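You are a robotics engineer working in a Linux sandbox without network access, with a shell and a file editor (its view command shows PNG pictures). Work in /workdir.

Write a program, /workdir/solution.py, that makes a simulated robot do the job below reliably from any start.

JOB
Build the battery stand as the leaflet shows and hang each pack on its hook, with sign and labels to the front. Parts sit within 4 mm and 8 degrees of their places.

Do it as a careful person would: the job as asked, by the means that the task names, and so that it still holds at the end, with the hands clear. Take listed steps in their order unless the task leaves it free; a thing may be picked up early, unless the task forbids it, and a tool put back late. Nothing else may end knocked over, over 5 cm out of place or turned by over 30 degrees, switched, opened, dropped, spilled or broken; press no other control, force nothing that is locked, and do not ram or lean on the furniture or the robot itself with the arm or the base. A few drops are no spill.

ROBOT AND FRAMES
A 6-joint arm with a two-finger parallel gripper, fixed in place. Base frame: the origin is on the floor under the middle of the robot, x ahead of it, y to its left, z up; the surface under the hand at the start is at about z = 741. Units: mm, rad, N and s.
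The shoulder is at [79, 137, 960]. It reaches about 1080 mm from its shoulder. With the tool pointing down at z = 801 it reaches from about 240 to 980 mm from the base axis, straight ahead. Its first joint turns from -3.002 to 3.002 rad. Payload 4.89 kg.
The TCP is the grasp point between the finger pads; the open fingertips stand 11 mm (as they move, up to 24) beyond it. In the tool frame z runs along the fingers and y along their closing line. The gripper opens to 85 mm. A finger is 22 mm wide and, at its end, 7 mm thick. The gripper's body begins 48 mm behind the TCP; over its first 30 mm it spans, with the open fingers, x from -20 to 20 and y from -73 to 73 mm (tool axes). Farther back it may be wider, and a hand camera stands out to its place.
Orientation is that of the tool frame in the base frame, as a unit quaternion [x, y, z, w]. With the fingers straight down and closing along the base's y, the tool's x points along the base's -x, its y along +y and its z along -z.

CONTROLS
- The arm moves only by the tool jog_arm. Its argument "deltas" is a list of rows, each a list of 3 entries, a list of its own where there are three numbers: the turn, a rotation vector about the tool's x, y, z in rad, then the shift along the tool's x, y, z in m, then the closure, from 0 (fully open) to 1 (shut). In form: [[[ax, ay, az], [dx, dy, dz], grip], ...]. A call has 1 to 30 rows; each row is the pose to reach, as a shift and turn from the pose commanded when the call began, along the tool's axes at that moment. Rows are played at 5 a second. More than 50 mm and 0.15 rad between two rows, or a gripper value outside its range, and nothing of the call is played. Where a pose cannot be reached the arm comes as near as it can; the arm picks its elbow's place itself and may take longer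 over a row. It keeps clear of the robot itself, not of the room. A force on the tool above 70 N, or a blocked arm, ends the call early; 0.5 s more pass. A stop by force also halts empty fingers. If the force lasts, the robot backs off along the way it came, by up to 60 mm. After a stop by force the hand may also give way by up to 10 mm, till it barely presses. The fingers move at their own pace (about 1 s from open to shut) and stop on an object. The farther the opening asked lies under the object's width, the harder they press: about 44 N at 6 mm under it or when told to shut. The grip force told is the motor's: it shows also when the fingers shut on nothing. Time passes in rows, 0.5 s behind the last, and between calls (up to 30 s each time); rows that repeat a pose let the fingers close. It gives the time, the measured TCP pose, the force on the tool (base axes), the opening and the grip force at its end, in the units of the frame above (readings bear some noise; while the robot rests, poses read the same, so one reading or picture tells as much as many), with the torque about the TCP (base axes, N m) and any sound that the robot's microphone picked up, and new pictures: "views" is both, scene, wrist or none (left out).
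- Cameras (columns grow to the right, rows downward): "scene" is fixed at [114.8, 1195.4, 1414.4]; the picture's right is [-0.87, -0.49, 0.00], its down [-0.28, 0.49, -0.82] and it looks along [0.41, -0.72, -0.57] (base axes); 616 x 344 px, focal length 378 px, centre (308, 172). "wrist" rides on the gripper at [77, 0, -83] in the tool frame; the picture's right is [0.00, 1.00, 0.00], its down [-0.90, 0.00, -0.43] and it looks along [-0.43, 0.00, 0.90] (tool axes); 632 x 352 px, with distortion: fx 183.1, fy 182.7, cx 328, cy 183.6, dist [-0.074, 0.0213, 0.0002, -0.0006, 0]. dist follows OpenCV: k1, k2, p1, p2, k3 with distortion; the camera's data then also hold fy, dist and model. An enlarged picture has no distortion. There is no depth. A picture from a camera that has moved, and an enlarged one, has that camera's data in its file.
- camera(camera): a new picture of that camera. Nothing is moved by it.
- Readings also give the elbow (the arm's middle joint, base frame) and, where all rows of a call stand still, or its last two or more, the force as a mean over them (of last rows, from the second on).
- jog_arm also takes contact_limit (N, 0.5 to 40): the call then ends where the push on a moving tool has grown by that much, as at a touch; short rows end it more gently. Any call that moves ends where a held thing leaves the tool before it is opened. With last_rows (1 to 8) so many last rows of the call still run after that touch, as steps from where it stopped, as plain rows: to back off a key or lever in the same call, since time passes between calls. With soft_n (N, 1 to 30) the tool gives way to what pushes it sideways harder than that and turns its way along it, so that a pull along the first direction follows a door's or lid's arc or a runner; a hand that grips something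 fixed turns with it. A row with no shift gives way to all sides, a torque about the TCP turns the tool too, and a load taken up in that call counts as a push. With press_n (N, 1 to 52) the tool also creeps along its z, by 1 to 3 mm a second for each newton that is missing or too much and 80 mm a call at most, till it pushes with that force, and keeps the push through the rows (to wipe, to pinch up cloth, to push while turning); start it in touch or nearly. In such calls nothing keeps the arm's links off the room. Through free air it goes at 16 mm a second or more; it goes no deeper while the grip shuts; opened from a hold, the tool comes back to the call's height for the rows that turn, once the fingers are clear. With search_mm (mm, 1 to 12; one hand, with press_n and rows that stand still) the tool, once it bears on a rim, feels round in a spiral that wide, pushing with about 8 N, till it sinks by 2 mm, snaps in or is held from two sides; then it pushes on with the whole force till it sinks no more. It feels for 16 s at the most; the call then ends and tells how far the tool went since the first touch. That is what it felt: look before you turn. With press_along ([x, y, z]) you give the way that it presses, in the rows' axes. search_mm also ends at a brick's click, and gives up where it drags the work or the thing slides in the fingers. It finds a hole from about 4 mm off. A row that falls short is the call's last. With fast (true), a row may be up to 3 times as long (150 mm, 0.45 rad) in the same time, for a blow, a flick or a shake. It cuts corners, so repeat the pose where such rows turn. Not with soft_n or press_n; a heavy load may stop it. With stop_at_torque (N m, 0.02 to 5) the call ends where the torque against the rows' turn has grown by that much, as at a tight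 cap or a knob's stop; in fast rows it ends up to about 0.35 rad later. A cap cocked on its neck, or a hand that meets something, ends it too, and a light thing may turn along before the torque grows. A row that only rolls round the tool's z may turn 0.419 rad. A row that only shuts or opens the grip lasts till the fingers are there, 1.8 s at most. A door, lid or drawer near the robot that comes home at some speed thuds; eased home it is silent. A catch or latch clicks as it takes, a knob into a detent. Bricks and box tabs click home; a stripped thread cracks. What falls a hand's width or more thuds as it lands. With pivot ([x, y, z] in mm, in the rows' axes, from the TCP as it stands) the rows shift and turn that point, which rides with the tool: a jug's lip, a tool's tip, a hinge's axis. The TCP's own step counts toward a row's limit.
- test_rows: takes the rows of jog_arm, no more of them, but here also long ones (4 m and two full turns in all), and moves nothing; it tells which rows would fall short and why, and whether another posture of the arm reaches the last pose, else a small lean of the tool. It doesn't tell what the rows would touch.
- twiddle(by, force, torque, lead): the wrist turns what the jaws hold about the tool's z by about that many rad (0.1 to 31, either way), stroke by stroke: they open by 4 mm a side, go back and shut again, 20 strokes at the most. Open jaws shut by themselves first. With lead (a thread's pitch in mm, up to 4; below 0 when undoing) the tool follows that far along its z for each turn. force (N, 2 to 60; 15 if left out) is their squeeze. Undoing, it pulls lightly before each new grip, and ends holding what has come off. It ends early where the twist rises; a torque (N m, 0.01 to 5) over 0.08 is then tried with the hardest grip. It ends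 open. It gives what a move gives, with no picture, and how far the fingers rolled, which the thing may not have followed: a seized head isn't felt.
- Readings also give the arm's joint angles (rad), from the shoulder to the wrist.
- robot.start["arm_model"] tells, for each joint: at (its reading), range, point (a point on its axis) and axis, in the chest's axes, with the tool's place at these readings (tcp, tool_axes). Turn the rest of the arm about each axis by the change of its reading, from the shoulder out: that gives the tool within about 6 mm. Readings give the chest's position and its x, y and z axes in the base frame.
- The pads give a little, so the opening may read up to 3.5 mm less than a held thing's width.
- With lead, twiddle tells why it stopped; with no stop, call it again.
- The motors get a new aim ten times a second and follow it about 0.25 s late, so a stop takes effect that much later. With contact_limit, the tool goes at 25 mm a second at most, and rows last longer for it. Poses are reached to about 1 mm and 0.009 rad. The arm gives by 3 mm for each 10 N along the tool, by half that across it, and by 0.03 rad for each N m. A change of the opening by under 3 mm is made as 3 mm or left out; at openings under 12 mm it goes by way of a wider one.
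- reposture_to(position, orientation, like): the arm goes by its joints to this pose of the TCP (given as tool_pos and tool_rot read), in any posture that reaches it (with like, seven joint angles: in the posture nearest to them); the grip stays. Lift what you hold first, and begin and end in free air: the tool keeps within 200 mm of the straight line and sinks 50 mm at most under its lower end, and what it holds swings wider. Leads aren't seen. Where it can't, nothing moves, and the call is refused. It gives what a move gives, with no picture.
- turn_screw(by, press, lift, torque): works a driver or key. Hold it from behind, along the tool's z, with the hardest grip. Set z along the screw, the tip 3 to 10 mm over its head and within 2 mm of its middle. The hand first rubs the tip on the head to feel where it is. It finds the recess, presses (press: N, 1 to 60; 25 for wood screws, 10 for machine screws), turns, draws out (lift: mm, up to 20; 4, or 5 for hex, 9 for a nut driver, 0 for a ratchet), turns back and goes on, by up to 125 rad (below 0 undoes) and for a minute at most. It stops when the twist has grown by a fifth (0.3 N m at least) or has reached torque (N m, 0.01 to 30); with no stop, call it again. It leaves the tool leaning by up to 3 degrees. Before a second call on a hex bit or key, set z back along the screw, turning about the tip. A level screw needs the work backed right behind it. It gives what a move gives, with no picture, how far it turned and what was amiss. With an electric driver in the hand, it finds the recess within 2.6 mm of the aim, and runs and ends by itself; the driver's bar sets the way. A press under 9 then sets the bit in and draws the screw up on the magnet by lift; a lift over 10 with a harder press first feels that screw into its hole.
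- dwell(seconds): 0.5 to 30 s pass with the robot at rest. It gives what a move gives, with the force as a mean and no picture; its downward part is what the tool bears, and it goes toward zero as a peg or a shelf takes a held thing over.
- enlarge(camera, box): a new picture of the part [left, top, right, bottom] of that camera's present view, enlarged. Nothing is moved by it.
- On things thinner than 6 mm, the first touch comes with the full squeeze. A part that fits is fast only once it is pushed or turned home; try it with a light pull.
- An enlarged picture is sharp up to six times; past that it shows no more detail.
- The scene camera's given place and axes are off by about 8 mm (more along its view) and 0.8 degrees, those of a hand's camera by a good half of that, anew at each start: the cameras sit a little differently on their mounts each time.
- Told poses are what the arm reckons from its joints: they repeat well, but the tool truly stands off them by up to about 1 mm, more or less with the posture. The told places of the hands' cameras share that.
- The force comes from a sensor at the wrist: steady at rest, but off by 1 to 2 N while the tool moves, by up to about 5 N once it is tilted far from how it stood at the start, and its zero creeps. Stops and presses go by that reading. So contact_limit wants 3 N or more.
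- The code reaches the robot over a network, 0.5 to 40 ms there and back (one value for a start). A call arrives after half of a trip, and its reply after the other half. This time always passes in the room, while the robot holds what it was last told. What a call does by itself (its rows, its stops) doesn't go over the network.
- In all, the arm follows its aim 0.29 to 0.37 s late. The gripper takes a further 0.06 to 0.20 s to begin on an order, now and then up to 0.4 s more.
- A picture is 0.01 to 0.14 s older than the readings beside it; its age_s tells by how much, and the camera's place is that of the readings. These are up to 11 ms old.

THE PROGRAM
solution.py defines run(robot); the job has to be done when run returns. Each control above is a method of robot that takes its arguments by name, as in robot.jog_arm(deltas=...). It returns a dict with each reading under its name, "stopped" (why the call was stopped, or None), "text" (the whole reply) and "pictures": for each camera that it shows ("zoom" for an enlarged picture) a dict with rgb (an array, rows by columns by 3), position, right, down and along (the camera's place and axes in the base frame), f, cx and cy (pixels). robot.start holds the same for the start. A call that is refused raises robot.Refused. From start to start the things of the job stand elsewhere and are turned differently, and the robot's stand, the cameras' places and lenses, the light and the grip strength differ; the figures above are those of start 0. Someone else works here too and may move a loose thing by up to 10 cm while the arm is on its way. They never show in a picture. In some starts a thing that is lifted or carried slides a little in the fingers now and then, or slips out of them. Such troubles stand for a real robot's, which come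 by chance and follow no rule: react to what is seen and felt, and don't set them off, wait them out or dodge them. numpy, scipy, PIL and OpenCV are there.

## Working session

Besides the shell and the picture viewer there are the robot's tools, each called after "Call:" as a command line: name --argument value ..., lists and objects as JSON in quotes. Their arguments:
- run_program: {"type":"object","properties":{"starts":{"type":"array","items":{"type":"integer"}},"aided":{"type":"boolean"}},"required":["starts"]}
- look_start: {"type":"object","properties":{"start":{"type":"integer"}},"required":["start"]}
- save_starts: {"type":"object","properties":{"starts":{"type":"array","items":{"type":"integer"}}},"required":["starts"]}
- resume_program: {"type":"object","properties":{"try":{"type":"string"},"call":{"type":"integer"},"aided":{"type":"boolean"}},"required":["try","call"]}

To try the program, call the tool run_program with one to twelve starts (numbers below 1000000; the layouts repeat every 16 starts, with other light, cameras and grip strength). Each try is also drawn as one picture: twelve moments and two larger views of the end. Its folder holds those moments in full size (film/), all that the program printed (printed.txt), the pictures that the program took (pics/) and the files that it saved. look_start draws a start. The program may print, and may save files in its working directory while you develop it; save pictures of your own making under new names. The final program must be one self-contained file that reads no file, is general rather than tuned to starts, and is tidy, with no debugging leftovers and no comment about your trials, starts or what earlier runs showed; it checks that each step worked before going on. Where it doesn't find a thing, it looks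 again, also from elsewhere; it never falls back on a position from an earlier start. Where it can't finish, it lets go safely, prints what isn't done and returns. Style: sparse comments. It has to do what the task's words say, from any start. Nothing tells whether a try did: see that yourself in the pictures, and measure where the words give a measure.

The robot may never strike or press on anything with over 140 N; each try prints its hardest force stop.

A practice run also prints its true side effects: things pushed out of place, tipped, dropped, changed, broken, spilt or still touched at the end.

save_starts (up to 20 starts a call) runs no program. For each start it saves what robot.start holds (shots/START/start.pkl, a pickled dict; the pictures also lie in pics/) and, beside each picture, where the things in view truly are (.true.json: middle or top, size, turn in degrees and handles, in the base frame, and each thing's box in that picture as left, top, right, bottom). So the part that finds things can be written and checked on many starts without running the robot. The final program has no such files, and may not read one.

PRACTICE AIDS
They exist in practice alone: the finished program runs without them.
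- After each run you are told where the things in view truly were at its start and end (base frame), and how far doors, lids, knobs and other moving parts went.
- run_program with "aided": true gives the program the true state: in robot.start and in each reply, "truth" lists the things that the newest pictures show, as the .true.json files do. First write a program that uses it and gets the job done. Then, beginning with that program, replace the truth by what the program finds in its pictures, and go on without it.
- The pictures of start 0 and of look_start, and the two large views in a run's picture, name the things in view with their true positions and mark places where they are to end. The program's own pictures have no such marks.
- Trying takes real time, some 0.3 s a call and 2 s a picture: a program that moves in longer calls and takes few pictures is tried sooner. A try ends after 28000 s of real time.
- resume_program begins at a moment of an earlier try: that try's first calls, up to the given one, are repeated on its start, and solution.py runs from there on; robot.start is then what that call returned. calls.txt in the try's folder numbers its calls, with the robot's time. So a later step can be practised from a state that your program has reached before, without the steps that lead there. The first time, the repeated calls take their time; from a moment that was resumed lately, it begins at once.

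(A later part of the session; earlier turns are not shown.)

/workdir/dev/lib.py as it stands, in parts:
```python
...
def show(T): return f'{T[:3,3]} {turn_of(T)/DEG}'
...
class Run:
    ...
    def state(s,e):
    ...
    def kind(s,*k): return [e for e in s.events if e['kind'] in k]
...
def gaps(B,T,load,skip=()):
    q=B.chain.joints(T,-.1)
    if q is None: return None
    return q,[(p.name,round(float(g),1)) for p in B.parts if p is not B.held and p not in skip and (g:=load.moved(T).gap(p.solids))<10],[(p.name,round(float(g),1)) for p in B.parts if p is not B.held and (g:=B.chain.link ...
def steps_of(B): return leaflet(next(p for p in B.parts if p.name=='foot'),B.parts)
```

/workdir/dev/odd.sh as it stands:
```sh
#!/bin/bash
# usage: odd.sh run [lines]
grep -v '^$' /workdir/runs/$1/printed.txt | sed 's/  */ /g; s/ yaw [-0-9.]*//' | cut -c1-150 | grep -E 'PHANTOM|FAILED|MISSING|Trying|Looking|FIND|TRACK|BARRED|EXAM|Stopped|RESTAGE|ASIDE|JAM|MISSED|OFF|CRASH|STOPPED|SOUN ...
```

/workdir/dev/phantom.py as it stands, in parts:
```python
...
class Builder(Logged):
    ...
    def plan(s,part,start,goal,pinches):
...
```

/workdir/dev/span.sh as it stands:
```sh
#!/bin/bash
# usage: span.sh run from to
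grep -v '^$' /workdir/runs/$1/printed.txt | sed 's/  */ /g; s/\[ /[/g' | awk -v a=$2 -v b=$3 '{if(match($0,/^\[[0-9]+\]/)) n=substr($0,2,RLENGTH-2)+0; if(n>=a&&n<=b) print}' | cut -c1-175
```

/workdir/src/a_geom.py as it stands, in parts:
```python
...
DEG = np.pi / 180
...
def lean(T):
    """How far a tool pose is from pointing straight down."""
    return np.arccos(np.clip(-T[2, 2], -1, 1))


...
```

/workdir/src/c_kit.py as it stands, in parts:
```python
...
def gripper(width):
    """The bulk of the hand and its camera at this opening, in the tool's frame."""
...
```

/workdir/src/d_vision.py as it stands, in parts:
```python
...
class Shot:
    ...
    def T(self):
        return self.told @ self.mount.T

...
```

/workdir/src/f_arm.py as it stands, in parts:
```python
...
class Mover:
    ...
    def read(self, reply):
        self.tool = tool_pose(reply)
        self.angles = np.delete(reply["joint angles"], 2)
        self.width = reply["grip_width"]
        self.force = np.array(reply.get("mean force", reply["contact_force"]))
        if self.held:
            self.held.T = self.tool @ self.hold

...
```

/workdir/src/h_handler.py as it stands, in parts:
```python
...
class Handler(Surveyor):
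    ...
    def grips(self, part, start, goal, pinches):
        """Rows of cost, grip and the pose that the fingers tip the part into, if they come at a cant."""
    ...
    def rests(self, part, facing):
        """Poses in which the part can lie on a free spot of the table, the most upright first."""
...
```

Call:
run_program --starts '[46,47,48,49,50,51,52,53,54,55,56,58]' --aided true

```text
start 46: the program ran to its end; ended at 1030 s after 668 calls; force stops 0; side effects: none; picture: runs/021_start46/film.png
truly, at the start (base frame, mm): stand foot middle [553.0, 426.0, 766.0], turned 26.0 degrees; forked post middle [577.0, 785.0, 832.0], turned -87.0 degrees; forked post middle [582.0, 692.0, 832.0], turned -87.0 degrees; cross bar middle [466.0, 732.0, 763.0], turned -87.0 degrees; header sign middle [524.0, 735.0, 782.0], turned -87.0 degrees; display hook middle [514.0, 251.0, 776.0], turned -87.0 degrees; battery pack middle [608.0, 184.0, 793.0], turned -87.0 degrees; display hook middle [518.0, 178.0, 776.0], turned -87.0 degrees; battery pack middle [612.0, 111.0, 793.0], turned -87.0 degrees; display hook middle [522.0, 105.0, 776.0], turned -87.0 degrees; battery pack middle [604.0, 257.0, 793.0], turned -87.0 degrees; hook and battery board middle [557.0, 181.0, 762.0], turned -87.0 degrees
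truly, at the end (base frame, mm): stand foot middle [553.0, 426.0, 766.0], turned 26.0 degrees; forked post middle [457.0, 410.0, 836.0], turned -154.0 degrees; forked post middle [625.0, 491.0, 836.0], turned -154.0 degrees; cross bar middle [541.0, 450.0, 895.0], turned -154.0 degrees; header sign middle [542.0, 449.0, 934.0], turned 26.0 degrees; display hook middle [503.0, 404.0, 895.0], turned 26.0 degrees; battery pack middle [505.0, 399.0, 853.0], turned 26.0 degrees; display hook middle [551.0, 427.0, 895.0], turned 26.0 degrees; battery pack middle [553.0, 423.0, 853.0], turned 25.0 degrees; display hook middle [600.0, 451.0, 895.0], turned 26.0 degrees; battery pack middle [602.0, 447.0, 853.0], turned 25.0 degrees; hook and battery board middle [557.0, 181.0, 762.0], turned -86.0 degrees

start 47: the program ran to its end; ended at 816 s after 379 calls; force stops 0; side effects: none; picture: runs/021_start47/film.png
truly, at the start (base frame, mm): stand foot middle [436.0, 507.0, 765.0], turned 167.0 degrees; forked post middle [545.0, 809.0, 834.0], turned -84.0 degrees; forked post middle [555.0, 712.0, 834.0], turned -84.0 degrees; cross bar middle [432.0, 748.0, 761.0], turned -84.0 degrees; header sign middle [492.0, 755.0, 781.0], turned -84.0 degrees; display hook middle [509.0, 276.0, 775.0], turned -92.0 degrees; battery pack middle [600.0, 197.0, 793.0], turned -92.0 degrees; display hook middle [507.0, 200.0, 775.0], turned -92.0 degrees; battery pack middle [598.0, 121.0, 793.0], turned -92.0 degrees; display hook middle [504.0, 124.0, 775.0], turned -92.0 degrees; battery pack middle [603.0, 273.0, 793.0], turned -92.0 degrees; hook and battery board middle [547.0, 199.0, 761.0], turned -92.0 degrees
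truly, at the end (base frame, mm): stand foot middle [421.0, 505.0, 765.0], turned 162.0 degrees; forked post middle [505.0, 447.0, 837.0], turned 162.0 degrees; forked post middle [320.0, 507.0, 837.0], turned 163.0 degrees; cross bar middle [424.0, 749.0, 759.0], turned -84.0 degrees; header sign middle [479.0, 754.0, 781.0], turned -84.0 degrees; display hook middle [509.0, 276.0, 775.0], turned -92.0 degrees; battery pack middle [600.0, 197.0, 793.0], turned -92.0 degrees; display hook middle [507.0, 200.0, 775.0], turned -92.0 degrees; battery pack middle [598.0, 121.0, 793.0], turned -92.0 degrees; display hook middle [504.0, 124.0, 775.0], turned -92.0 degrees; battery pack middle [603.0, 273.0, 793.0], turned -92.0 degrees

start 48: the program ran to its end; ended at 561 s after 368 calls; force stops 0; side effects: none; picture: runs/021_start48/film.png
truly, at the start (base frame, mm): stand foot middle [438.0, 508.0, 764.0], turned 0.0 degrees; forked post middle [547.0, 773.0, 831.0], turned -91.0 degrees; forked post middle [545.0, 679.0, 831.0], turned -91.0 degrees; cross bar middle [431.0, 728.0, 761.0], turned -91.0 degrees; header sign middle [489.0, 727.0, 780.0], turned -91.0 degrees; display hook middle [485.0, 250.0, 774.0], turned -86.0 degrees; battery pack middle [581.0, 183.0, 792.0], turned -86.0 degrees; display hook middle [491.0, 177.0, 774.0], turned -86.0 degrees; battery pack middle [587.0, 110.0, 792.0], turned -86.0 degrees; display hook middle [496.0, 103.0, 774.0], turned -86.0 degrees; battery pack middle [576.0, 257.0, 792.0], turned -86.0 degrees; hook and battery board middle [529.0, 180.0, 760.0], turned -86.0 degrees
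truly, at the end (base frame, mm): stand foot middle [438.0, 508.0, 764.0], turned 0.0 degrees; forked post middle [344.0, 537.0, 834.0], turned 180.0 degrees; forked post middle [533.0, 536.0, 834.0], turned 180.0 degrees; cross bar middle [439.0, 537.0, 894.0], turned 180.0 degrees; header sign middle [429.0, 709.0, 780.0], turned -109.0 degrees; display hook middle [375.0, 495.0, 760.0], turned 99.0 degrees; battery pack middle [581.0, 183.0, 792.0], turned -86.0 degrees; display hook middle [491.0, 177.0, 774.0], turned -86.0 degrees; battery pack middle [587.0, 110.0, 792.0], turned -86.0 degrees; display hook middle [496.0, 103.0, 774.0], turned -86.0 degrees; battery pack middle [576.0, 257.0, 792.0], turned -86.0 degrees

start 49: the program ran to its end; ended at 946 s after 469 calls; force stops 0; side effects: none; picture: runs/021_start49/film.png
truly, at the start (base frame, mm): stand foot middle [496.0, 434.0, 760.0], turned -50.0 degrees; forked post middle [671.0, 748.0, 828.0], turned -101.0 degrees; forked post middle [652.0, 653.0, 828.0], turned -101.0 degrees; cross bar middle [545.0, 723.0, 756.0], turned -101.0 degrees; header sign middle [604.0, 712.0, 776.0], turned -101.0 degrees; display hook middle [540.0, 246.0, 770.0], turned -94.0 degrees; battery pack middle [629.0, 165.0, 788.0], turned -94.0 degrees; display hook middle [535.0, 171.0, 770.0], turned -94.0 degrees; battery pack middle [624.0, 89.0, 788.0], turned -94.0 degrees; display hook middle [530.0, 95.0, 770.0], turned -94.0 degrees; battery pack middle [633.0, 241.0, 788.0], turned -94.0 degrees; hook and battery board middle [575.0, 168.0, 756.0], turned -94.0 degrees
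truly, at the end (base frame, mm): stand foot middle [496.0, 434.0, 760.0], turned -50.0 degrees; forked post middle [580.0, 377.0, 832.0], turned -50.0 degrees; forked post middle [456.0, 528.0, 832.0], turned -50.0 degrees; cross bar middle [723.0, 413.0, 741.0], turned -50.0 degrees; header sign middle [604.0, 712.0, 776.0], turned -101.0 degrees; display hook middle [540.0, 246.0, 770.0], turned -94.0 degrees; battery pack middle [629.0, 165.0, 788.0], turned -94.0 degrees; display hook middle [535.0, 171.0, 770.0], turned -94.0 degrees; battery pack middle [624.0, 89.0, 788.0], turned -94.0 degrees; display hook middle [530.0, 95.0, 770.0], turned -94.0 degrees; battery pack middle [633.0, 241.0, 788.0], turned -94.0 degrees; hook and battery board middle [575.0, 168.0, 756.0], turned -94.0 degrees

start 50: the program ran to its end; ended at 1009 s after 634 calls; force stops 0; side effects: none; picture: runs/021_start50/film.png
truly, at the start (base frame, mm): stand foot middle [546.0, 248.0, 756.0], turned 132.0 degrees; forked post middle [690.0, 582.0, 826.0], turned -98.0 degrees; forked post middle [677.0, 484.0, 826.0], turned -98.0 degrees; cross bar middle [588.0, 397.0, 745.0], turned 175.0 degrees; header sign middle [625.0, 541.0, 773.0], turned -98.0 degrees; display hook middle [534.0, 35.0, 767.0], turned -88.0 degrees; battery pack middle [630.0, -39.0, 785.0], turned -88.0 degrees; display hook middle [536.0, -42.0, 767.0], turned -88.0 degrees; battery pack middle [632.0, -116.0, 785.0], turned -88.0 degrees; display hook middle [538.0, -118.0, 767.0], turned -88.0 degrees; battery pack middle [628.0, 38.0, 785.0], turned -88.0 degrees; hook and battery board middle [576.0, -41.0, 752.0], turned -88.0 degrees
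truly, at the end (base frame, mm): stand foot middle [546.0, 248.0, 756.0], turned 132.0 degrees; forked post middle [590.0, 155.0, 830.0], turned 132.0 degrees; forked post middle [459.0, 302.0, 830.0], turned -48.0 degrees; cross bar middle [525.0, 228.0, 892.0], turned 132.0 degrees; header sign middle [625.0, 541.0, 773.0], turned -98.0 degrees; display hook middle [583.0, 203.0, 892.0], turned 132.0 degrees; battery pack middle [586.0, 206.0, 849.0], turned 133.0 degrees; display hook middle [545.0, 245.0, 892.0], turned 132.0 degrees; battery pack middle [548.0, 248.0, 849.0], turned 131.0 degrees; display hook middle [507.0, 287.0, 893.0], turned 132.0 degrees; battery pack middle [627.0, 37.0, 785.0], turned -89.0 degrees; hook and battery board middle [575.0, -41.0, 752.0], turned -89.0 degrees

start 51: the program ran to its end; ended at 964 s after 636 calls; force stops 0; side effects: none; picture: runs/021_start51/film.png
truly, at the start (base frame, mm): stand foot middle [565.0, 221.0, 754.0], turned 129.0 degrees; forked post middle [433.0, 560.0, 822.0], turned -47.0 degrees; forked post middle [498.0, 490.0, 822.0], turned -47.0 degrees; cross bar middle [379.0, 445.0, 751.0], turned -47.0 degrees; header sign middle [423.0, 486.0, 771.0], turned -47.0 degrees; display hook middle [731.0, 103.0, 765.0], turned -47.0 degrees; battery pack middle [850.0, 112.0, 782.0], turned -47.0 degrees; display hook middle [782.0, 49.0, 765.0], turned -47.0 degrees; battery pack middle [901.0, 57.0, 782.0], turned -47.0 degrees; display hook middle [833.0, -6.0, 765.0], turned -47.0 degrees; battery pack middle [799.0, 167.0, 782.0], turned -47.0 degrees; frame parts board middle [423.0, 486.0, 748.0], turned -47.0 degrees; stand leaflet middle [560.0, 668.0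, 863.0], turned -49.0 degrees
truly, at the end (base frame, mm): stand foot middle [565.0, 221.0, 754.0], turned 129.0 degrees; forked post middle [604.0, 128.0, 826.0], turned -51.0 degrees; forked post middle [482.0, 277.0, 826.0], turned -51.0 degrees; cross bar middle [544.0, 203.0, 887.0], turned -51.0 degrees; header sign middle [546.0, 203.0, 928.0], turned 129.0 degrees; display hook middle [599.0, 176.0, 887.0], turned 129.0 degrees; battery pack middle [603.0, 178.0, 844.0], turned 129.0 degrees; display hook middle [564.0, 219.0, 887.0], turned 129.0 degrees; battery pack middle [568.0, 223.0, 844.0], turned 129.0 degrees; display hook middle [529.0, 263.0, 887.0], turned 129.0 degrees; battery pack middle [532.0, 266.0, 844.0], turned 130.0 degrees

start 52: the program ran to its end; ended at 880 s after 570 calls; force stops 0; side effects: none; picture: runs/021_start52/film.png
truly, at the start (base frame, mm): stand foot middle [412.0, 454.0, 766.0], turned -58.0 degrees; forked post middle [262.0, 787.0, 836.0], turned -47.0 degrees; forked post middle [330.0, 714.0, 836.0], turned -47.0 degrees; cross bar middle [207.0, 668.0, 762.0], turned -47.0 degrees; header sign middle [252.0, 710.0, 783.0], turned -47.0 degrees; display hook middle [594.0, 304.0, 776.0], turned -44.0 degrees; battery pack middle [716.0, 319.0, 795.0], turned -44.0 degrees; display hook middle [650.0, 250.0, 776.0], turned -44.0 degrees; battery pack middle [772.0, 265.0, 795.0], turned -44.0 degrees; display hook middle [705.0, 196.0, 776.0], turned -44.0 degrees; battery pack middle [660.0, 373.0, 795.0], turned -44.0 degrees; hook and battery board middle [678.0, 280.0, 762.0], turned -44.0 degrees
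truly, at the end (base frame, mm): stand foot middle [412.0, 454.0, 766.0], turned -58.0 degrees; forked post middle [491.0, 386.0, 840.0], turned -58.0 degrees; forked post middle [385.0, 554.0, 840.0], turned -58.0 degrees; cross bar middle [438.0, 470.0, 903.0], turned -58.0 degrees; header sign middle [252.0, 710.0, 783.0], turned -47.0 degrees; display hook middle [385.0, 505.0, 904.0], turned -58.0 degrees; battery pack middle [716.0, 319.0, 795.0], turned -44.0 degrees; display hook middle [416.0, 456.0, 905.0], turned -58.0 degrees; battery pack middle [772.0, 265.0, 795.0], turned -44.0 degrees; display hook middle [667.0, 522.0, 774.0], turned -58.0 degrees; battery pack middle [660.0, 373.0, 795.0], turned -44.0 degrees; hook and battery board middle [678.0, 280.0, 762.0], turned -44.0 degrees

start 53: the program ran to its end; ended at 1065 s after 660 calls; force stops 0; side effects: none; picture: runs/021_start53/film.png
truly, at the start (base frame, mm): stand foot middle [529.0, 340.0, 756.0], turned 80.0 degrees; forked post middle [581.0, 674.0, 823.0], turned -87.0 degrees; forked post middle [587.0, 580.0, 823.0], turned -87.0 degrees; cross bar middle [469.0, 620.0, 753.0], turned -87.0 degrees; header sign middle [528.0, 624.0, 772.0], turned -87.0 degrees; display hook middle [500.0, 131.0, 766.0], turned -89.0 degrees; battery pack middle [593.0, 60.0, 783.0], turned -89.0 degrees; display hook middle [502.0, 58.0, 766.0], turned -89.0 degrees; battery pack middle [595.0, -14.0, 783.0], turned -89.0 degrees; display hook middle [504.0, -16.0, 766.0], turned -89.0 degrees; battery pack middle [591.0, 133.0, 783.0], turned -89.0 degrees; hook and battery board middle [541.0, 59.0, 752.0], turned -89.0 degrees
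truly, at the end (base frame, mm): stand foot middle [529.0, 340.0, 756.0], turned 80.0 degrees; forked post middle [485.0, 252.0, 826.0], turned -100.0 degrees; forked post middle [517.0, 438.0, 826.0], turned -100.0 degrees; cross bar middle [502.0, 345.0, 886.0], turned -100.0 degrees; header sign middle [528.0, 624.0, 772.0], turned -87.0 degrees; display hook middle [517.0, 287.0, 887.0], turned 80.0 degrees; battery pack middle [522.0, 287.0, 845.0], turned 81.0 degrees; display hook middle [526.0, 340.0, 887.0], turned 80.0 degrees; battery pack middle [635.0, 241.0, 740.0], turned 80.0 degrees; display hook middle [535.0, 395.0, 887.0], turned 80.0 degrees; battery pack middle [591.0, 133.0, 783.0], turned -89.0 degrees; hook and battery board middle [541.0, 58.0, 752.0], turned -89.0 degrees

start 54: the program ran to its end; ended at 912 s after 633 calls; force stops 0; side effects: none; picture: runs/021_start54/film.png
truly, at the start (base frame, mm): stand foot middle [663.0, 211.0, 766.0], turned 23.0 degrees; forked post middle [792.0, 540.0, 835.0], turned -86.0 degrees; forked post middle [798.0, 443.0, 835.0], turned -86.0 degrees; cross bar middle [677.0, 484.0, 763.0], turned -86.0 degrees; header sign middle [737.0, 488.0, 783.0], turned -86.0 degrees; display hook middle [669.0, 6.0, 776.0], turned -94.0 degrees; battery pack middle [757.0, -76.0, 794.0], turned -94.0 degrees; display hook middle [664.0, -70.0, 776.0], turned -94.0 degrees; battery pack middle [752.0, -152.0, 794.0], turned -94.0 degrees; display hook middle [658.0, -145.0, 776.0], turned -94.0 degrees; battery pack middle [762.0, 0.0, 794.0], turned -94.0 degrees; hook and battery board middle [704.0, -72.0, 762.0], turned -94.0 degrees
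truly, at the end (base frame, mm): stand foot middle [663.0, 211.0, 766.0], turned 23.0 degrees; forked post middle [563.0, 199.0, 839.0], turned -157.0 degrees; forked post middle [742.0, 275.0, 839.0], turned -157.0 degrees; cross bar middle [653.0, 237.0, 900.0], turned -157.0 degrees; header sign middle [653.0, 235.0, 941.0], turned 23.0 degrees; display hook middle [611.0, 191.0, 901.0], turned 23.0 degrees; battery pack middle [613.0, 187.0, 857.0], turned 22.0 degrees; display hook middle [662.0, 212.0, 901.0], turned 23.0 degrees; battery pack middle [664.0, 208.0, 857.0], turned 22.0 degrees; display hook middle [714.0, 234.0, 901.0], turned 23.0 degrees; battery pack middle [716.0, 231.0, 857.0], turned 23.0 degrees

start 55: the program ran to its end; ended at 939 s after 638 calls; force stops 0; side effects: none; picture: runs/021_start55/film.png
truly, at the start (base frame, mm): stand foot middle [603.0, 443.0, 754.0], turned 20.0 degrees; forked post middle [669.0, 737.0, 819.0], turned -87.0 degrees; forked post middle [674.0, 645.0, 819.0], turned -87.0 degrees; cross bar middle [559.0, 685.0, 750.0], turned -87.0 degrees; header sign middle [616.0, 688.0, 769.0], turned -87.0 degrees; display hook middle [586.0, 200.0, 764.0], turned -88.0 degrees; battery pack middle [678.0, 132.0, 781.0], turned -88.0 degrees; display hook middle [589.0, 128.0, 764.0], turned -88.0 degrees; battery pack middle [681.0, 59.0, 781.0], turned -88.0 degrees; display hook middle [592.0, 56.0, 764.0], turned -88.0 degrees; battery pack middle [675.0, 204.0, 781.0], turned -88.0 degrees; hook and battery board middle [627.0, 130.0, 750.0], turned -88.0 degrees
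truly, at the end (base frame, mm): stand foot middle [603.0, 443.0, 754.0], turned 20.0 degrees; forked post middle [506.0, 437.0, 823.0], turned -160.0 degrees; forked post middle [681.0, 499.0, 823.0], turned -160.0 degrees; cross bar middle [594.0, 467.0, 881.0], turned -160.0 degrees; header sign middle [595.0, 466.0, 921.0], turned 20.0 degrees; display hook middle [552.0, 426.0, 882.0], turned 20.0 degrees; battery pack middle [554.0, 422.0, 840.0], turned 20.0 degrees; display hook middle [603.0, 444.0, 882.0], turned 20.0 degrees; battery pack middle [604.0, 440.0, 840.0], turned 20.0 degrees; display hook middle [653.0, 462.0, 882.0], turned 20.0 degrees; battery pack middle [654.0, 457.0, 840.0], turned 20.0 degrees; hook and battery board middle [627.0, 130.0, 750.0], turned -88.0 degrees

start 56: the program ran to its end; ended at 881 s after 612 calls; force stops 0; side effects: none; picture: runs/021_start56/film.png
truly, at the start (base frame, mm): stand foot middle [216.0, 609.0, 766.0], turned 51.0 degrees; forked post middle [61.0, 920.0, 832.0], turned -48.0 degrees; forked post middle [122.0, 850.0, 832.0], turned -48.0 degrees; cross bar middle [7.0, 810.0, 763.0], turned -48.0 degrees; header sign middle [50.0, 848.0, 782.0], turned -48.0 degrees; display hook middle [333.0, 478.0, 776.0], turned -53.0 degrees; battery pack middle [448.0, 473.0, 793.0], turned -53.0 degrees; display hook middle [376.0, 420.0, 776.0], turned -53.0 degrees; battery pack middle [491.0, 415.0, 793.0], turned -53.0 degrees; display hook middle [420.0, 362.0, 776.0], turned -53.0 degrees; battery pack middle [405.0, 531.0, 793.0], turned -53.0 degrees
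truly, at the end (base frame, mm): stand foot middle [216.0, 609.0, 766.0], turned 51.0 degrees; forked post middle [136.0, 554.0, 835.0], turned -129.0 degrees; forked post middle [253.0, 698.0, 835.0], turned -129.0 degrees; cross bar middle [195.0, 626.0, 894.0], turned -129.0 degrees; header sign middle [195.0, 624.0, 933.0], turned 51.0 degrees; display hook middle [180.0, 568.0, 894.0], turned 51.0 degrees; battery pack middle [183.0, 564.0, 853.0], turned 51.0 degrees; display hook middle [213.0, 609.0, 894.0], turned 51.0 degrees; battery pack middle [217.0, 607.0, 853.0], turned 51.0 degrees; display hook middle [247.0, 652.0, 894.0], turned 51.0 degrees; battery pack middle [251.0, 648.0, 853.0], turned 51.0 degrees; hook and battery board middle [407.0, 443.0, 762.0], turned -53.0 degrees

start 58: the program ran to its end; ended at 851 s after 625 calls; force stops 0; side effects: none; picture: runs/021_start58/film.png
truly, at the start (base frame, mm): stand foot middle [483.0, 360.0, 773.0], turned -41.0 degrees; forked post middle [542.0, 703.0, 840.0], turned -94.0 degrees; forked post middle [536.0, 608.0, 840.0], turned -94.0 degrees; cross bar middle [423.0, 663.0, 769.0], turned -94.0 degrees; header sign middle [482.0, 659.0, 789.0], turned -94.0 degrees; display hook middle [489.0, 167.0, 783.0], turned -92.0 degrees; battery pack middle [579.0, 90.0, 800.0], turned -92.0 degrees; display hook middle [487.0, 93.0, 783.0], turned -92.0 degrees; battery pack middle [577.0, 16.0, 800.0], turned -92.0 degrees; display hook middle [485.0, 18.0, 783.0], turned -92.0 degrees; battery pack middle [581.0, 164.0, 800.0], turned -92.0 degrees; frame parts board middle [482.0, 659.0, 766.0], turned -94.0 degrees; stand leaflet middle [712.0, 697.0, 882.0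], turned -86.0 degrees
truly, at the end (base frame, mm): stand foot middle [483.0, 360.0, 773.0], turned -41.0 degrees; forked post middle [574.0, 319.0, 844.0], turned 139.0 degrees; forked post middle [430.0, 444.0, 844.0], turned -41.0 degrees; cross bar middle [501.0, 381.0, 904.0], turned 139.0 degrees; header sign middle [501.0, 379.0, 944.0], turned -41.0 degrees; display hook middle [443.0, 398.0, 905.0], turned -41.0 degrees; battery pack middle [440.0, 394.0, 862.0], turned -41.0 degrees; display hook middle [484.0, 362.0, 905.0], turned -41.0 degrees; battery pack middle [481.0, 358.0, 862.0], turned -41.0 degrees; display hook middle [526.0, 325.0, 905.0], turned -41.0 degrees; battery pack middle [523.0, 322.0, 862.0], turned -41.0 degrees
```

```bash
cd /workdir; for s in 47 48 49 50 52 53; do echo "--- $s"; dev/odd.sh 021_start$s 22; done
```

```text
--- 47
[151] STOPPED stopped in row 5: the held thing left the tool; the commanded pose is now the measured one [ 0.1 -0.7 -0.5]
Trying again: the cross bar slipped out of the fingers.
[162] FIND cross bar [429.8 748.5 955.9]
[182] EXAMINE cross bar [433.9 749. 761.6] 0.66 [423.1 748.1 753.8][-51.5 46. -74.6] ERR [ 0.4 -1.6 -1.8] tilt 63.5/64
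[182] RESTAGE cross bar
Trying again: the fingers missed the cross bar.
[204] FIND cross bar [434.8 749.2 759.4]
[213] EXAMINE cross bar [434.8 749.2 759.4] 0.62 [421.1 748.3 753.8][-51.4 46.2 -74.7] ERR [ 0.3 -1.6 -1.8] tilt 63.6/64
[213] RESTAGE cross bar
Trying again: the fingers missed the cross bar.
[233] FIND cross bar [432.8 749.6 759.6]
[242] EXAMINE cross bar [432.8 749.6 759.6] 0.57 [419.5 748.2 753.7][47.3 53. 84.9] ERR [ 0.7 1.3 -1.4] tilt 63.7/64
[242] RESTAGE cross bar
Trying again: the fingers missed the cross bar.
[263] FIND cross bar [431.2 749.6 759.5]
[272] EXAMINE cross bar [431.2 749.6 759.5] 0.65 [413. 747.6 753.7][-51.5 46.2 -74.8] ERR [-0.1 -1.5 -1.9] tilt 63.6/64
[272] RESTAGE cross bar
Trying again: the fingers missed the cross bar.
[293] FIND cross bar [424.7 748.7 759.4]
[302] EXAMINE cross bar [424.7 748.7 759.4] 0.59 [412.2 747.4 753.8][-51.5 46.1 -74.7] ERR [ 0.2 -1.5 -1.7] tilt 63.6/64
[302] RESTAGE cross bar
Trying again: the fingers missed the cross bar.
--- 48
[67] lower left 16.0 [ 0.2 -0.5 0.2] [0.11, 0.06, 0.01] JAM
[92] measure post 0.11 MISSING ERR [-33.6 77.3 -0.8] tilt 0.0/0 BIG 
[103] TRACK board [ 17.9 -59.8 0.2][ 0. 0. -17.7] ERR [-0.4 0.3 -0.4] tilt 0.0/0
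[153] PHANTOM board [-22.1 32.4 0. ][0. 0. 2.5]
[157] confirm cross bar 0.08 FAILED ERR [ 18.4 -33.2 0.3] tilt 0.0/0 BIG
[169] TRACK board [ 20.8 -33.3 -1.4][ 0. 0. -2.6] ERR [-0.3 0.3 -1.8] tilt 0.0/0
Trying again: the cross bar has moved.
[202] confirm post 0.37 FAILED ERR [0.5 0.6 0.7] tilt 0.0/0
[214] TRACK foot [0. 0. 0.][0. 0. 0.] ERR [0.7 0.7 0.6] tilt 0.0/0
[266] STOPPED stopped in row 22: the held thing left the tool; the commanded pose is now the measured one [0.5 0.2 0.6]
[266] SOUND heard thud
Trying again: the hook slipped out of the fingers.
[275] FIND hook [383.8 512.3 945.3]
[294] EXAMINE hook [375.4 494.8 759.6] 0.48 [390.9 517.7 760.7][ -6.8 -90.9 -5.7] ERR [ 0.7 -0.3 0.5] tilt 91.1/90
[294] RESTAGE hook
Trying again: the fingers can't get at the hook.
[306] RESTAGE hook
Trying again: the fingers can't get at the hook.
[318] RESTAGE hook
Trying again: the fingers can't get at the hook.
[330] RESTAGE hook
Trying again: the fingers can't get at the hook.
--- 49
[88] PHANTOM board [ 41.7 -43.8 0. ][ 0. 0. -7.1]
[92] confirm post 0.33 FAILED ERR [ 54.3 -44.9 -0.4] tilt 0.1/0 BIG
[105] TRACK board [-47. 38.6 -0.1][0. 0. 6.9] ERR [ 1. -0.9 -0.8] tilt 0.0/0
Trying again: the post has moved.
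[124] PHANTOM foot [-76.8 10.2 0. ][0. 0. 4.5]
[137] confirm foot 0.04 FAILED ERR [-76.6 15.7 -0.7] tilt 0.0/0 BIG
[148] TRACK foot [ 75.6 -16. 0.3][ 0. 0. -4.6] ERR [-1. -0.4 -0.4] tilt 0.0/0
[198] STOPPED stopped in row 5: the held thing left the tool; the commanded pose is now the measured one [-0.3 0. -0.4]
Trying again: the cross bar slipped out of the fingers.
[209] FIND cross bar [534.6 709.6 959.9]
[229] EXAMINE cross bar [505.5 726.3 748.8] 0.60 [518.5 728.9 748.7][-70.6 -80.1 75.8] ERR [0.8 0.4 1.3] tilt 95.8/96
[229] RESTAGE cross bar
[239] STOPPED stopped in row 8: the held thing left the tool; the commanded pose is now the measured one [-0.9 -0.4 0.4]
Trying again: the cross bar slipped out of the fingers.
[250] FIND cross bar [505.2 727.1 787.3]
[270] EXAMINE cross bar [506.6 727.7 750.1] 0.60 [519.8 729.9 749.2][-72. -81. 74.6] ERR [-0.1 0.3 1.2] tilt 97.4/97
[270] RESTAGE cross bar
[304] RESTAGE cross bar
[337] RESTAGE cross bar
[370] RESTAGE cross bar
[404] RESTAGE cross bar
[437] measure cross bar 0.24 MISSING ERR [-81.9 -0.7 0.7] tilt 89.9/90 BIG 
--- 50
[134] measure cross bar 0.16 MISSING ERR [-146. -43.4 7. ] tilt 0.0/0 BIG 
[146] TRACK board [0. 0. 0.][0. 0. 0.] ERR [ 1.7 0.3 -0.4] tilt 0.0/0
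[152] measure cross bar 0.17 MISSING ERR [-146. -43.4 7. ] tilt 0.0/0 BIG 
[152] FIND cross bar [564.8 547.5 752. ]
[162] EXAMINE cross bar [564.8 547.5 752. ] 0.51 [587.8 397.4 732.3][ 0.1 0.5 175.2] ERR [ 0.3 -0.5 0.5] tilt 0.3/0
[254] PHANTOM board [-1.8 76.2 0. ][0. 0. 2.5]
Trying again: something is in the way of the hook.
[274] measure hook 0.24 MISSING ERR [ 2. 75.1 -1.1] tilt 0.8/1 BIG 
[287] TRACK board [ -0.6 -75.8 -1.5][ 0. 0. -2.8] ERR [ 0.4 0.1 -1.5] tilt 0.0/0
[510] PHANTOM board [33.9 39.8 0. ][ 0. 0. -5.9]
[514] confirm blue pack 0.24 FAILED ERR [34.6 52. -0.5] tilt 0.1/0 BIG
[520] STOPPED stopped in row 3: the arm was blocked (hand on something outside); the commanded pose is now the measured one [0.2 0.2 1.9]
Trying again: stopped in row 3: the arm was blocked (hand on something outside); the commanded pose is now the measured one.
[532] measure blue pack 0.02 MISSING ERR [34.6 52. -0.5] tilt 0.1/0 BIG mark -0.94
[536] STOPPED stopped in row 28: the arm was blocked (hand on something outside); the commanded pose is now the measured one [-0.5 -0.3 0.4]
Trying again: stopped in row 28: the arm was blocked (hand on something outside); the commanded pose is now the measured one.
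[548] measure blue pack 0.02 MISSING ERR [34.6 52. -0.5] tilt 0.1/0 BIG mark -0.95
[552] STOPPED stopped in row 29: the arm was blocked (hand on something outside); the commanded pose is now the measured one [-0.6 0.3 0.2]
Trying again: stopped in row 29: the arm was blocked (hand on something outside); the commanded pose is now the measured one.
[564] measure blue pack 0.02 MISSING ERR [34.6 52. -0.5] tilt 0.1/0 BIG mark -0.94
[568] STOPPED stopped in row 28: the arm was blocked; the commanded pose is now the measured one [-1.1 0.1 0.6]
Trying again: stopped in row 28: the arm was blocked; the commanded pose is now the measured one.
--- 52
[131] PHANTOM foot [31.6 16.8 0. ][0. 0. 4.9]
[145] confirm post 0.02 FAILED ERR [31.6 23.2 -0.6] tilt 0.0/0 BIG
[156] TRACK foot [-33.2 -14.3 0.1][ 0. 0. -5.] ERR [ 0. 0.3 -1.2] tilt 0.0/0
[174] lower left 3.3 [-0.3 0.4 0.4] [0.04, 0.03, 0.02] JAM
[202] PHANTOM board [33. 33.5 0. ][ 0. 0. -2.1]
[206] confirm hook 0.02 FAILED ERR [29.9 37.1 -0.2] tilt 0.4/1 BIG
[219] TRACK board [-31.1 -34.3 -0.6][0. 0. 1.9] ERR [ 0.7 -0. -1.9] tilt 0.0/0
Trying again: the hook has moved.
[333] STOPPED stopped in row 9: the held thing left the tool; the commanded pose is now the measured one [ 0.3 -0.6 0. ]
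[333] SOUND heard thud
Trying again: the hook slipped out of the fingers.
[342] FIND hook [653.9 258.1 983.7]
[360] EXAMINE hook [697.7 289. 782.7] 0.51 [690.8 273.5 755.8][-87.1 29.7 -30. ] ERR [ 0.4 -0.1 0. ] tilt 90.6/90
[360] RESTAGE hook
[377] lower left 3.5 [-0.2 -0.8 0.4] [0.11, -0.01, 0.02] JAM
[392] RESTAGE hook
[424] RESTAGE hook
[455] RESTAGE hook
[487] RESTAGE hook
[518] RESTAGE hook
[549] RESTAGE hook
Stopped: the hook could not be fitted. Not done: hook, orange pack, green pack, blue pack, sign.
--- 53
[375] PHANTOM foot [-47.8 36.3 0. ][ 0. 0. 15.2]
[388] STOPPED stopped in row 8: the held thing left the tool; the commanded pose is now the measured one [-0.3 -0.1 -0.6]
[388] SOUND heard thud, thud
Trying again: the green pack slipped out of the fingers.
[397] measure hook 0.03 MISSING ERR [14.8 33.4 -1.5] tilt 2.6/4 BIG 
[410] TRACK foot [ 36.5 -48. 0.1][ 0. 0. -15.2] ERR [ 0.2 -0.4 0.2] tilt 0.0/0
[416] FIND green pack [593.1 1.8 964.7]
[437] EXAMINE green pack [682.1 -16.5 740.6] 0.88 [641.1 -3.2 740.4][-59.8 82.5 -82.1] ERR [-0.5 -0.2 0.2] tilt 90.2/90
[437] RESTAGE green pack
[471] RESTAGE green pack
[505] RESTAGE green pack
[539] RESTAGE green pack
[574] RESTAGE green pack
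[606] RESTAGE green pack
[639] RESTAGE green pack
Stopped: the green pack could not be fitted. Not done: green pack, blue pack, sign.
```

```bash
cd /workdir && for s in 46 51 54 55 56 58; do echo "--- $s"; dev/odd.sh 021_start$s 14; done
```

```text
--- 46
[86] PHANTOM board [ 31.1 -12.7 0. ][ 0. 0. -2.6]
[90] confirm post 0.14 FAILED ERR [-34.2 13.9 0.2] tilt 0.1/0 BIG
[103] TRACK board [-32. 11.7 -1.2][0. 0. 2.2] ERR [ 0.5 -2. -0.9] tilt 0.0/0
Trying again: the post has moved.
[167] PHANTOM foot [-57.9 -10.7 0. ][ 0. 0. -6.6]
[183] confirm post 0.10 FAILED ERR [-53.7 -7.7 0.2] tilt 0.7/0 BIG
[194] TRACK foot [55.5 17.6 0. ][0. 0. 6.5] ERR [-1.1 0.8 0.2] tilt 0.0/0
[573] STOPPED stopped in row 11: the held thing left the tool; the commanded pose is now the measured one [ 0.2 0.7 -0.5]
Trying again: the sign slipped out of the fingers.
[584] FIND sign [525. 735.4 831.8]
[603] EXAMINE sign [534.4 738.7 781.1] 0.72 [526.4 736.5 751.1][ -0.1 -0.3 -86.8] ERR [-0.6 -0.6 0.8] tilt 0.3/0
The stand is built and the packs hang on their hooks.
--- 51
[222] PHANTOM foot [ -8.7 -85.3 0. ][0. 0. 0.5]
[239] confirm cross bar 0.22 FAILED ERR [-10. -85.8 -0.1] tilt 0.2/0 BIG
[251] TRACK foot [ 9.9 85.4 0.1][ 0. 0. -0.4] ERR [-0.4 -0.7 0.1] tilt 0.0/0
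[408] STOPPED stopped in row 8: the held thing left the tool; the commanded pose is now the measured one [-0.8 -0.2 -0.5]
Trying again: the green pack slipped out of the fingers.
[418] FIND green pack [901.8 56.1 818.2]
[439] EXAMINE green pack [903.5 56.1 781.9] 0.90 [903. 55.2 738.4][ -0.2 -0.4 -46.7] ERR [ 0.2 -0.5 0.6] tilt 0.4/0
The stand is built and the packs hang on their hooks.
--- 54
[87] PHANTOM board [-40.5 28.8 0. ][ 0. 0. -4.9]
[91] confirm post 0.07 FAILED ERR [ 37.8 -22. -1.3] tilt 0.1/0 BIG
[103] TRACK board [ 42.4 -25.5 1.1][0. 0. 4.8] ERR [ 0.7 -0.4 0.9] tilt 0.0/0
Trying again: the post has moved.
[186] lower left 38.0 [ 0.6 -0.1 1.3] [-0.03, 0.21, 0.0] JAM
[307] PHANTOM board [-23.4 -35.4 0. ][ 0. 0. -14.5]
[311] confirm hook 0.02 FAILED ERR [-20.4 -60.9 0.6] tilt 0.5/1 BIG
[324] TRACK board [13.6 40.8 -0.4][ 0. 0. 14.3] ERR [ 0.4 0.3 -1.1] tilt 0.0/0
Trying again: the hook has moved.
The stand is built and the packs hang on their hooks.
--- 55
[378] PHANTOM foot [34. -4.8 0. ][0. 0. 0.1]
[392] confirm hook 0.18 FAILED ERR [-19.4 -5.3 1.4] tilt 0.5/4 BIG
[404] TRACK foot [-33.8 4.4 -0.7][ 0. 0. -0.2] ERR [-0.2 -1. -0.6] tilt 0.0/0
[535] PHANTOM board [-31.4 -4.7 0. ][0. 0. 7.1]
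[540] confirm sign 0.27 FAILED ERR [-31.8 -0.4 0.9] tilt 0.9/0 BIG
[552] TRACK board [31.6 1. -1.3][ 0. 0. -7.5] ERR [ 1.2 0.2 -1.1] tilt 0.0/0
Trying again: the sign has moved.
The stand is built and the packs hang on their hooks.
--- 56
[300] PHANTOM board [-17.9 48.4 0. ][ 0. 0. -0.3]
[304] confirm orange pack 0.18 FAILED ERR [-18. 48.4 0.8] tilt 0.2/0 BIG
[316] TRACK board [ 18.4 -47.9 -1.1][0. 0. 0.2] ERR [ 0.6 -0.8 -0.5] tilt 0.0/0
Trying again: the orange pack has moved.
[399] PHANTOM foot [-56.5 -0.9 0. ][0. 0. 9.7]
[412] confirm hook 0.55 FAILED ERR [-3.5 -0.4 -0.1] tilt 2.5/4 BIG
[423] TRACK foot [55.6 -8.7 -0.2][ 0. 0. -9.7] ERR [-0.5 -0. 0.3] tilt 0.0/0
The stand is built and the packs hang on their hooks.
--- 58
[89] PHANTOM board [37.8 5.8 0. ][0. 0. 7.8]
[93] confirm post 0.19 FAILED ERR [30.6 7.9 -0.4] tilt 0.2/0 BIG
[105] TRACK board [-38.1 -0.1 -1.2][ 0. 0. -8.1] ERR [ 0.8 0.4 -1.8] tilt 0.0/0
Trying again: the post has moved.
[340] PHANTOM board [-26.1 64.9 0. ][ 0. 0. -2.3]
[344] confirm orange pack 0.01 FAILED ERR [-26.7 64.4 0.7] tilt 0.2/0 BIG
[358] TRACK board [ 28.9 -63.5 -1.5][0. 0. 2.1] ERR [-0.1 -0.5 -1.4] tilt 0.0/0
Trying again: the orange pack has moved.
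The stand is built and the packs hang on their hooks.
```

```bash
cd /workdir && export OMP_NUM_THREADS=1 && dev/span.sh 021_start53 437 475; dev/span.sh 021_start52 360 395; cat > /tmp/t4.py <<'E'
exec(open('/workdir/dev/lib.py').read())
for r,call in (('021_start53',472),('021_start52',393),('021_start49',305)):
    R=Run(r); e=[e for e in R.kind('measure') if e['call']<call][-1]; B=R.state(e); B.closure=0
    p=B.parts[e['index'][0]]; st=[s for s in steps_of(B) if s.part is p][0]
    print(r,p.name,show(p.T))
    t=time.time()
    for k,rest in enumerate(B.rests(p,st.place())):
        if k%3==0: print(k,rest[:3,3],rest[2,:3].round(),B.plan(p,p.T,rest,p.shape.pinches) is not None,B.plan(p,rest,st.place(),st.pinches) is not None,'%.1f'%(time.time()-t))
        if k>20: break
E
python3 /tmp/t4.py
```

```text
[437] EXAMINE green pack [682.1 -16.5 740.6] 0.88 [641.1 -3.2 740.4][-59.8 82.5 -82.1] ERR [-0.5 -0.2 0.2] yaw 0.0 tilt 90.2/90
[437] RESTAGE green pack
[437] take green pack [-0. -15.7 47.1][-69.3 69.3 69.3] lean 0
[441] confirm green pack 0.89 [0.1 0.1 0.2][0.1 -0. -0.2] ERR [-0.4 -0.2 0.4] yaw 0.1 tilt 90.1/90
[447] took 45.1 21.8 [-0.2 -0.1 -0. ]
[453] regauge green pack [-0.2 0.1 -0.1][-0. 0. 0.] ERR [-0. 0.2 0.2] yaw -0.0 tilt 89.8/90 w 45.1 21.5 0.5s
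[455] lower left -0.1 [-0.6 -0.1 0.2] [-0.05, -0.07, 0.01] 
[458] ===== green pack 3 t 724.2
[464] measure hook 0.57 [-0.1 0.4 -0.5][0.1 -0. -0.1] ERR [0.3 -0.1 -0.2] yaw 0.2 tilt 2.6/3 
[471] measure green pack 0.81 [1. -0.3 -0.4][-0.4 -0.5 0.1] ERR [-0.1 0. -0.3] yaw 0.5 tilt 90.2/90 mark 0.89
[471] RESTAGE green pack
[471] take green pack [0. -15.7 28.3][-69.3 -69.3 -69.3] lean 0
[475] confirm green pack 0.80 [-0.1 0.1 0. ][0.2 0. 0.2] ERR [-0.1 0.1 -0.3] yaw 0.4 tilt 90.0/90
[360] EXAMINE hook [697.7 289. 782.7] 0.51 [690.8 273.5 755.8][-87.1 29.7 -30. ] ERR [0.4 -0.1 0. ] yaw -0.0 tilt 90.6/90
[360] RESTAGE hook
[360] take hook [-0. -20.2 17.2][-63.7 63.7 72.7] lean 7
[364] confirm hook 0.56 [-0.1 0. -0.1][-0. 0. 0.4] ERR [0.5 -0. -0. ] yaw -0.0 tilt 90.7/90
[369] took 16.0 53.5 [-0.5 -0.2 0.7]
[374] regauge hook [0.1 -2. 0.6][-5.1 0. 0.1] ERR [-0.1 -0.7 2.9] yaw 0.2 tilt 95.1/89 BIG w 16.0 54.0 1.1s
[377] lower left 3.5 [-0.2 -0.8 0.4] [0.11, -0.01, 0.02] JAM
[380] ===== hook 3 t 583.5
[386] measure cross bar 0.62 [0.2 0.1 -0.3][0.2 -0.1 -0. ] ERR [0.2 -0.1 -1. ] yaw 0.0 tilt 0.1/0 
[392] measure hook 0.42 [-0.2 2.6 0.9][0.1 0.3 0. ] ERR [-0.5 0.4 0.4] yaw -0.1 tilt 90.1/90 
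[392] RESTAGE hook
[392] take hook [-0. -20.2 22.5][-74.8 74.8 65.6] lean 8
021_start53 green pack [678.51 232.84 739.77] [-73.68 -61.65  62.01]
0 [677.96 233.6  732.32] [0. 0. 1.] False True 0.2
3 [677.96 233.6  732.32] [0. 0. 1.] False True 0.4
6 [677.96 233.6  732.32] [0. 0. 1.] False True 0.6
9 [677.96 233.6  732.32] [0. 0. 1.] False True 0.9
12 [677.96 233.6  739.86] [0. 1. 0.] False False 1.0
15 [677.96 233.6  739.86] [ 0. -1.  0.] True False 1.5
18 [677.96 233.6  739.86] [0. 1. 0.] False False 1.5
21 [677.96 233.6  739.86] [0. 1. 0.] False False 1.6
021_start52 hook [655.64 513.58 749.75] [-81.81  45.08 -45.02]
0 [656.19 514.07 739.8 ] [0. 0. 1.] False True 0.3
3 [656.19 514.07 739.8 ] [0. 0. 1.] False True 0.6
6 [656.19 514.07 739.8 ] [0. 0. 1.] False True 0.9
9 [656.19 514.07 739.8 ] [0. 0. 1.] False True 1.2
12 [656.19 514.07 747.75] [-1.  0.  0.] False True 1.4
15 [656.19 514.07 747.75] [1. 0. 0.] False False 1.6
18 [656.19 514.07 746.26] [ 0. -1.  0.] True False 2.1
21 [656.19 514.07 747.75] [1. 0. 0.] False False 2.5
021_start49 cross bar [732.5  421.47 740.18] [ 83.22 -39.43 -39.47]
0 [732.66 421.42 734.96] [0. 0. 1.] False True 0.6
3 [732.66 421.42 734.96] [0. 0. 1.] False True 1.1
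6 [732.66 421.42 734.96] [0. 0. 1.] False True 1.6
9 [732.66 421.42 734.96] [0. 0. 1.] False True 2.1
12 [732.66 421.42 740.51] [0. 1. 0.] True False 4.0
15 [732.66 421.42 740.51] [ 0. -1.  0.] True False 5.9
18 [732.66 421.42 740.51] [0. 1. 0.] True False 7.2
21 [732.66 421.42 740.51] [0. 1. 0.] True False 8.7
```

```bash
cd /workdir && export OMP_NUM_THREADS=1 && cat > /tmp/t5.py <<'E'
exec(open('/workdir/dev/lib.py').read())
for r,call in (('021_start53',472),('021_start52',393),('021_start49',305)):
    R=Run(r); e=[e for e in R.kind('measure') if e['call']<call][-1]; B=R.state(e); B.closure=0
    p=B.parts[e['index'][0]]; st=[s for s in steps_of(B) if s.part is p][0]
    rest=next(B.rests(p,st.place())) if 'bar' not in p.name else st.place(); print(r); n=0
    for cost,g,tipped in sorted(B.grips(p,p.T,rest,p.shape.pinches),key=lambda r:r[0]):
        if not np.allclose(tipped,g.T): continue
        n+=1
        if n>(6 if 'bar' not in p.name else 60) or 'bar' in p.name and n%5: continue
        print('%.0f %.0f'%(lean(tipped@g.tool)/DEG,lean(rest@g.tool)/DEG),[gaps(B,T@g.tool,gripper(g.width+14),[p]) for T in (tipped,rest)])
E
python3 /tmp/t5.py | sed 's/array//g; s/  */ /g'
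```

```text
021_start53
45 45 [(([ 0.33, 0.83, 2.14, 3.68, 1.92, -2.77]), [('table', 4.2), ('post', -34.6), ('cross bar', -43.4), ('hook', -24.4), ('orange pack', -39.0)], [('post', -17.8), ('cross bar', -4.4), ('hook', 2.2), ('hook', 18.8)]), (([ 0.09, 1.07, 0.83, 1.13, 1.39, -2.96]), [('wall', -46.3)], [('wall', -39.9)])]
45 45 [(([0.33, 0.83, 2.14, 3.68, 1.92, 0.37]), [('table', 4.2), ('foot', -14.4), ('post', -34.6), ('cross bar', -43.4), ('hook', -24.4), ('orange pack', -39.0)], [('post', -17.4), ('cross bar', -5.2), ('hook', 2.5), ('hook', 19.0)]), (([0.08, 1.07, 0.83, 1.14, 1.39, 0.18]), [('wall', -49.1)], [('wall', -39.9)])]
52 38 [(([ 0.35, 0.92, 2.13, 3.89, 1.98, -2.8 ]), [('table', 2.7), ('foot', -5.3), ('post', -32.3), ('cross bar', -28.1), ('hook', -24.4), ('orange pack', -39.9)], [('post', -7.7), ('cross bar', -4.0), ('hook', 0.9)]), (([ 0.09, 0.97, 1. , 1.33, 1.41, -2.93]), [('wall', -18.9)], [('wall', -15.5)])]
52 38 [(([0.35, 0.92, 2.13, 3.89, 1.98, 0.34]), [('table', -11.9), ('foot', -23.4), ('post', -34.6), ('cross bar', -32.1), ('hook', -24.4), ('orange pack', -39.9)], [('post', -8.5), ('cross bar', -4.0), ('hook', 1.3)]), (([0.09, 0.97, 1. , 1.33, 1.41, 0.21]), [('wall', -22.0)], [('wall', -15.5)])]
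37 52 [(([ 0.3 , 0.75, 2.12, 3.47, 1.85, -2.75]), [('table', 5.1), ('post', -34.6), ('cross bar', -27.7), ('hook', -24.3), ('orange pack', -25.9)], [('post', -11.7), ('cross bar', -0.9), ('hook', 6.1)]), (([ 0.08, 1.19, 0.63, 0.92, 1.37, -2.99]), [('wall', -69.5)], [('wall', -60.6)])]
37 52 [(([0.3 , 0.75, 2.12, 3.47, 1.85, 0.39]), [('table', 5.1), ('foot', -14.3), ('post', -33.9), ('cross bar', -23.7), ('hook', -24.3), ('orange pack', -25.9)], [('post', -11.4), ('cross bar', -0.7), ('hook', 6.3)]), (([0.08, 1.19, 0.63, 0.92, 1.38, 0.15]), [('wall', -71.9)], [('wall', -60.5)])]
021_start52
45 45 [None, (([ 0.54, 0.9 , 1.76, 3.44, 1.55, -0.02]), [('post', -18.0), ('cross bar', -6.8)], [('post', -28.4), ('cross bar', -34.8), ('hook', 13.8)])]
45 45 [None, None]
38 52 [None, (([ 0.53, 0.96, 1.78, 3.65, 1.55, -0.02]), [('table', 2.0), ('post', -29.0), ('cross bar', -36.5)], [('foot', 10.8), ('post', -28.9), ('cross bar', -36.0), ('hook', 14.9)])]
38 52 [None, None]
53 38 [None, (([ 0.54, 0.85, 1.71, 3.22, 1.56, -0.02]), [], [('post', -27.8), ('cross bar', -28.0), ('hook', 13.2)])]
53 38 [None, None]
021_start49
8 90 [(([ 0.47, 0.92, 1.23, 2.17, 1.7 , -1.79]), [('table', 5.3)], []), None]
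7 90 [(([0.31, 0.95, 1.15, 2.05, 1.45, 1.19]), [('table', 5.4)], []), None]
15 90 [(([0.44, 0.94, 1.22, 2.23, 1.83, 1.31]), [('table', 4.4)], []), (([ 0.38, 1.02, 2.13, 4.71, 1. , -1.57]), [], [('table', 14.3)])]
15 90 [(([ 0.51, 0.93, 1.23, 2.21, 1.83, -1.75]), [('table', 4.3)], []), (([0.23, 1.02, 2.12, 4.71, 0.85, 1.57]), [], [('table', 13.5), ('hb', 15.9)])]
22 90 [(([ 0.3 , 0.97, 1.14, 1.94, 1.21, -1.99]), [('table', 3.4)], []), (([0.68, 1.02, 2.04, 4.63, 1.96, 1.57]), [], [('table', 13.5)])]
30 90 [(([ 0.26, 1. , 1.1 , 1.86, 1.1 , -2.05]), [('table', 2.6)], []), None]
30 90 [(([0.52, 0.98, 1.24, 2.31, 2.09, 1.38]), [('table', 2.6)], [('post', 2.2)]), None]
38 90 [(([0.56, 1.01, 1.23, 2.34, 2.22, 1.41]), [('table', 1.8)], [('post', -17.5)]), (([ 0.2 , 1.03, 1.98, 4.58, 0.43, -1.57]), [], [('table', 13.7), ('hb', 5.8), ('hook', 8.6), ('hook', -11.2)])]
8 90 [(([0.47, 0.92, 1.23, 2.18, 1.7 , 1.35]), [('table', 5.3)], []), None]
38 90 [(([0.56, 1.01, 1.23, 2.34, 2.22, 1.41]), [('table', 1.8)], [('post', -17.5)]), None]
15 90 [(([0.51, 0.93, 1.23, 2.21, 1.83, 1.39]), [('table', 4.3)], []), None]
8 90 [(([0.47, 0.92, 1.23, 2.18, 1.7 , 1.35]), [('table', 5.3)], []), (([ 0.31, 1.02, 2.15, 4.73, 1.06, -1.57]), [], [('table', 14.3)])]
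```

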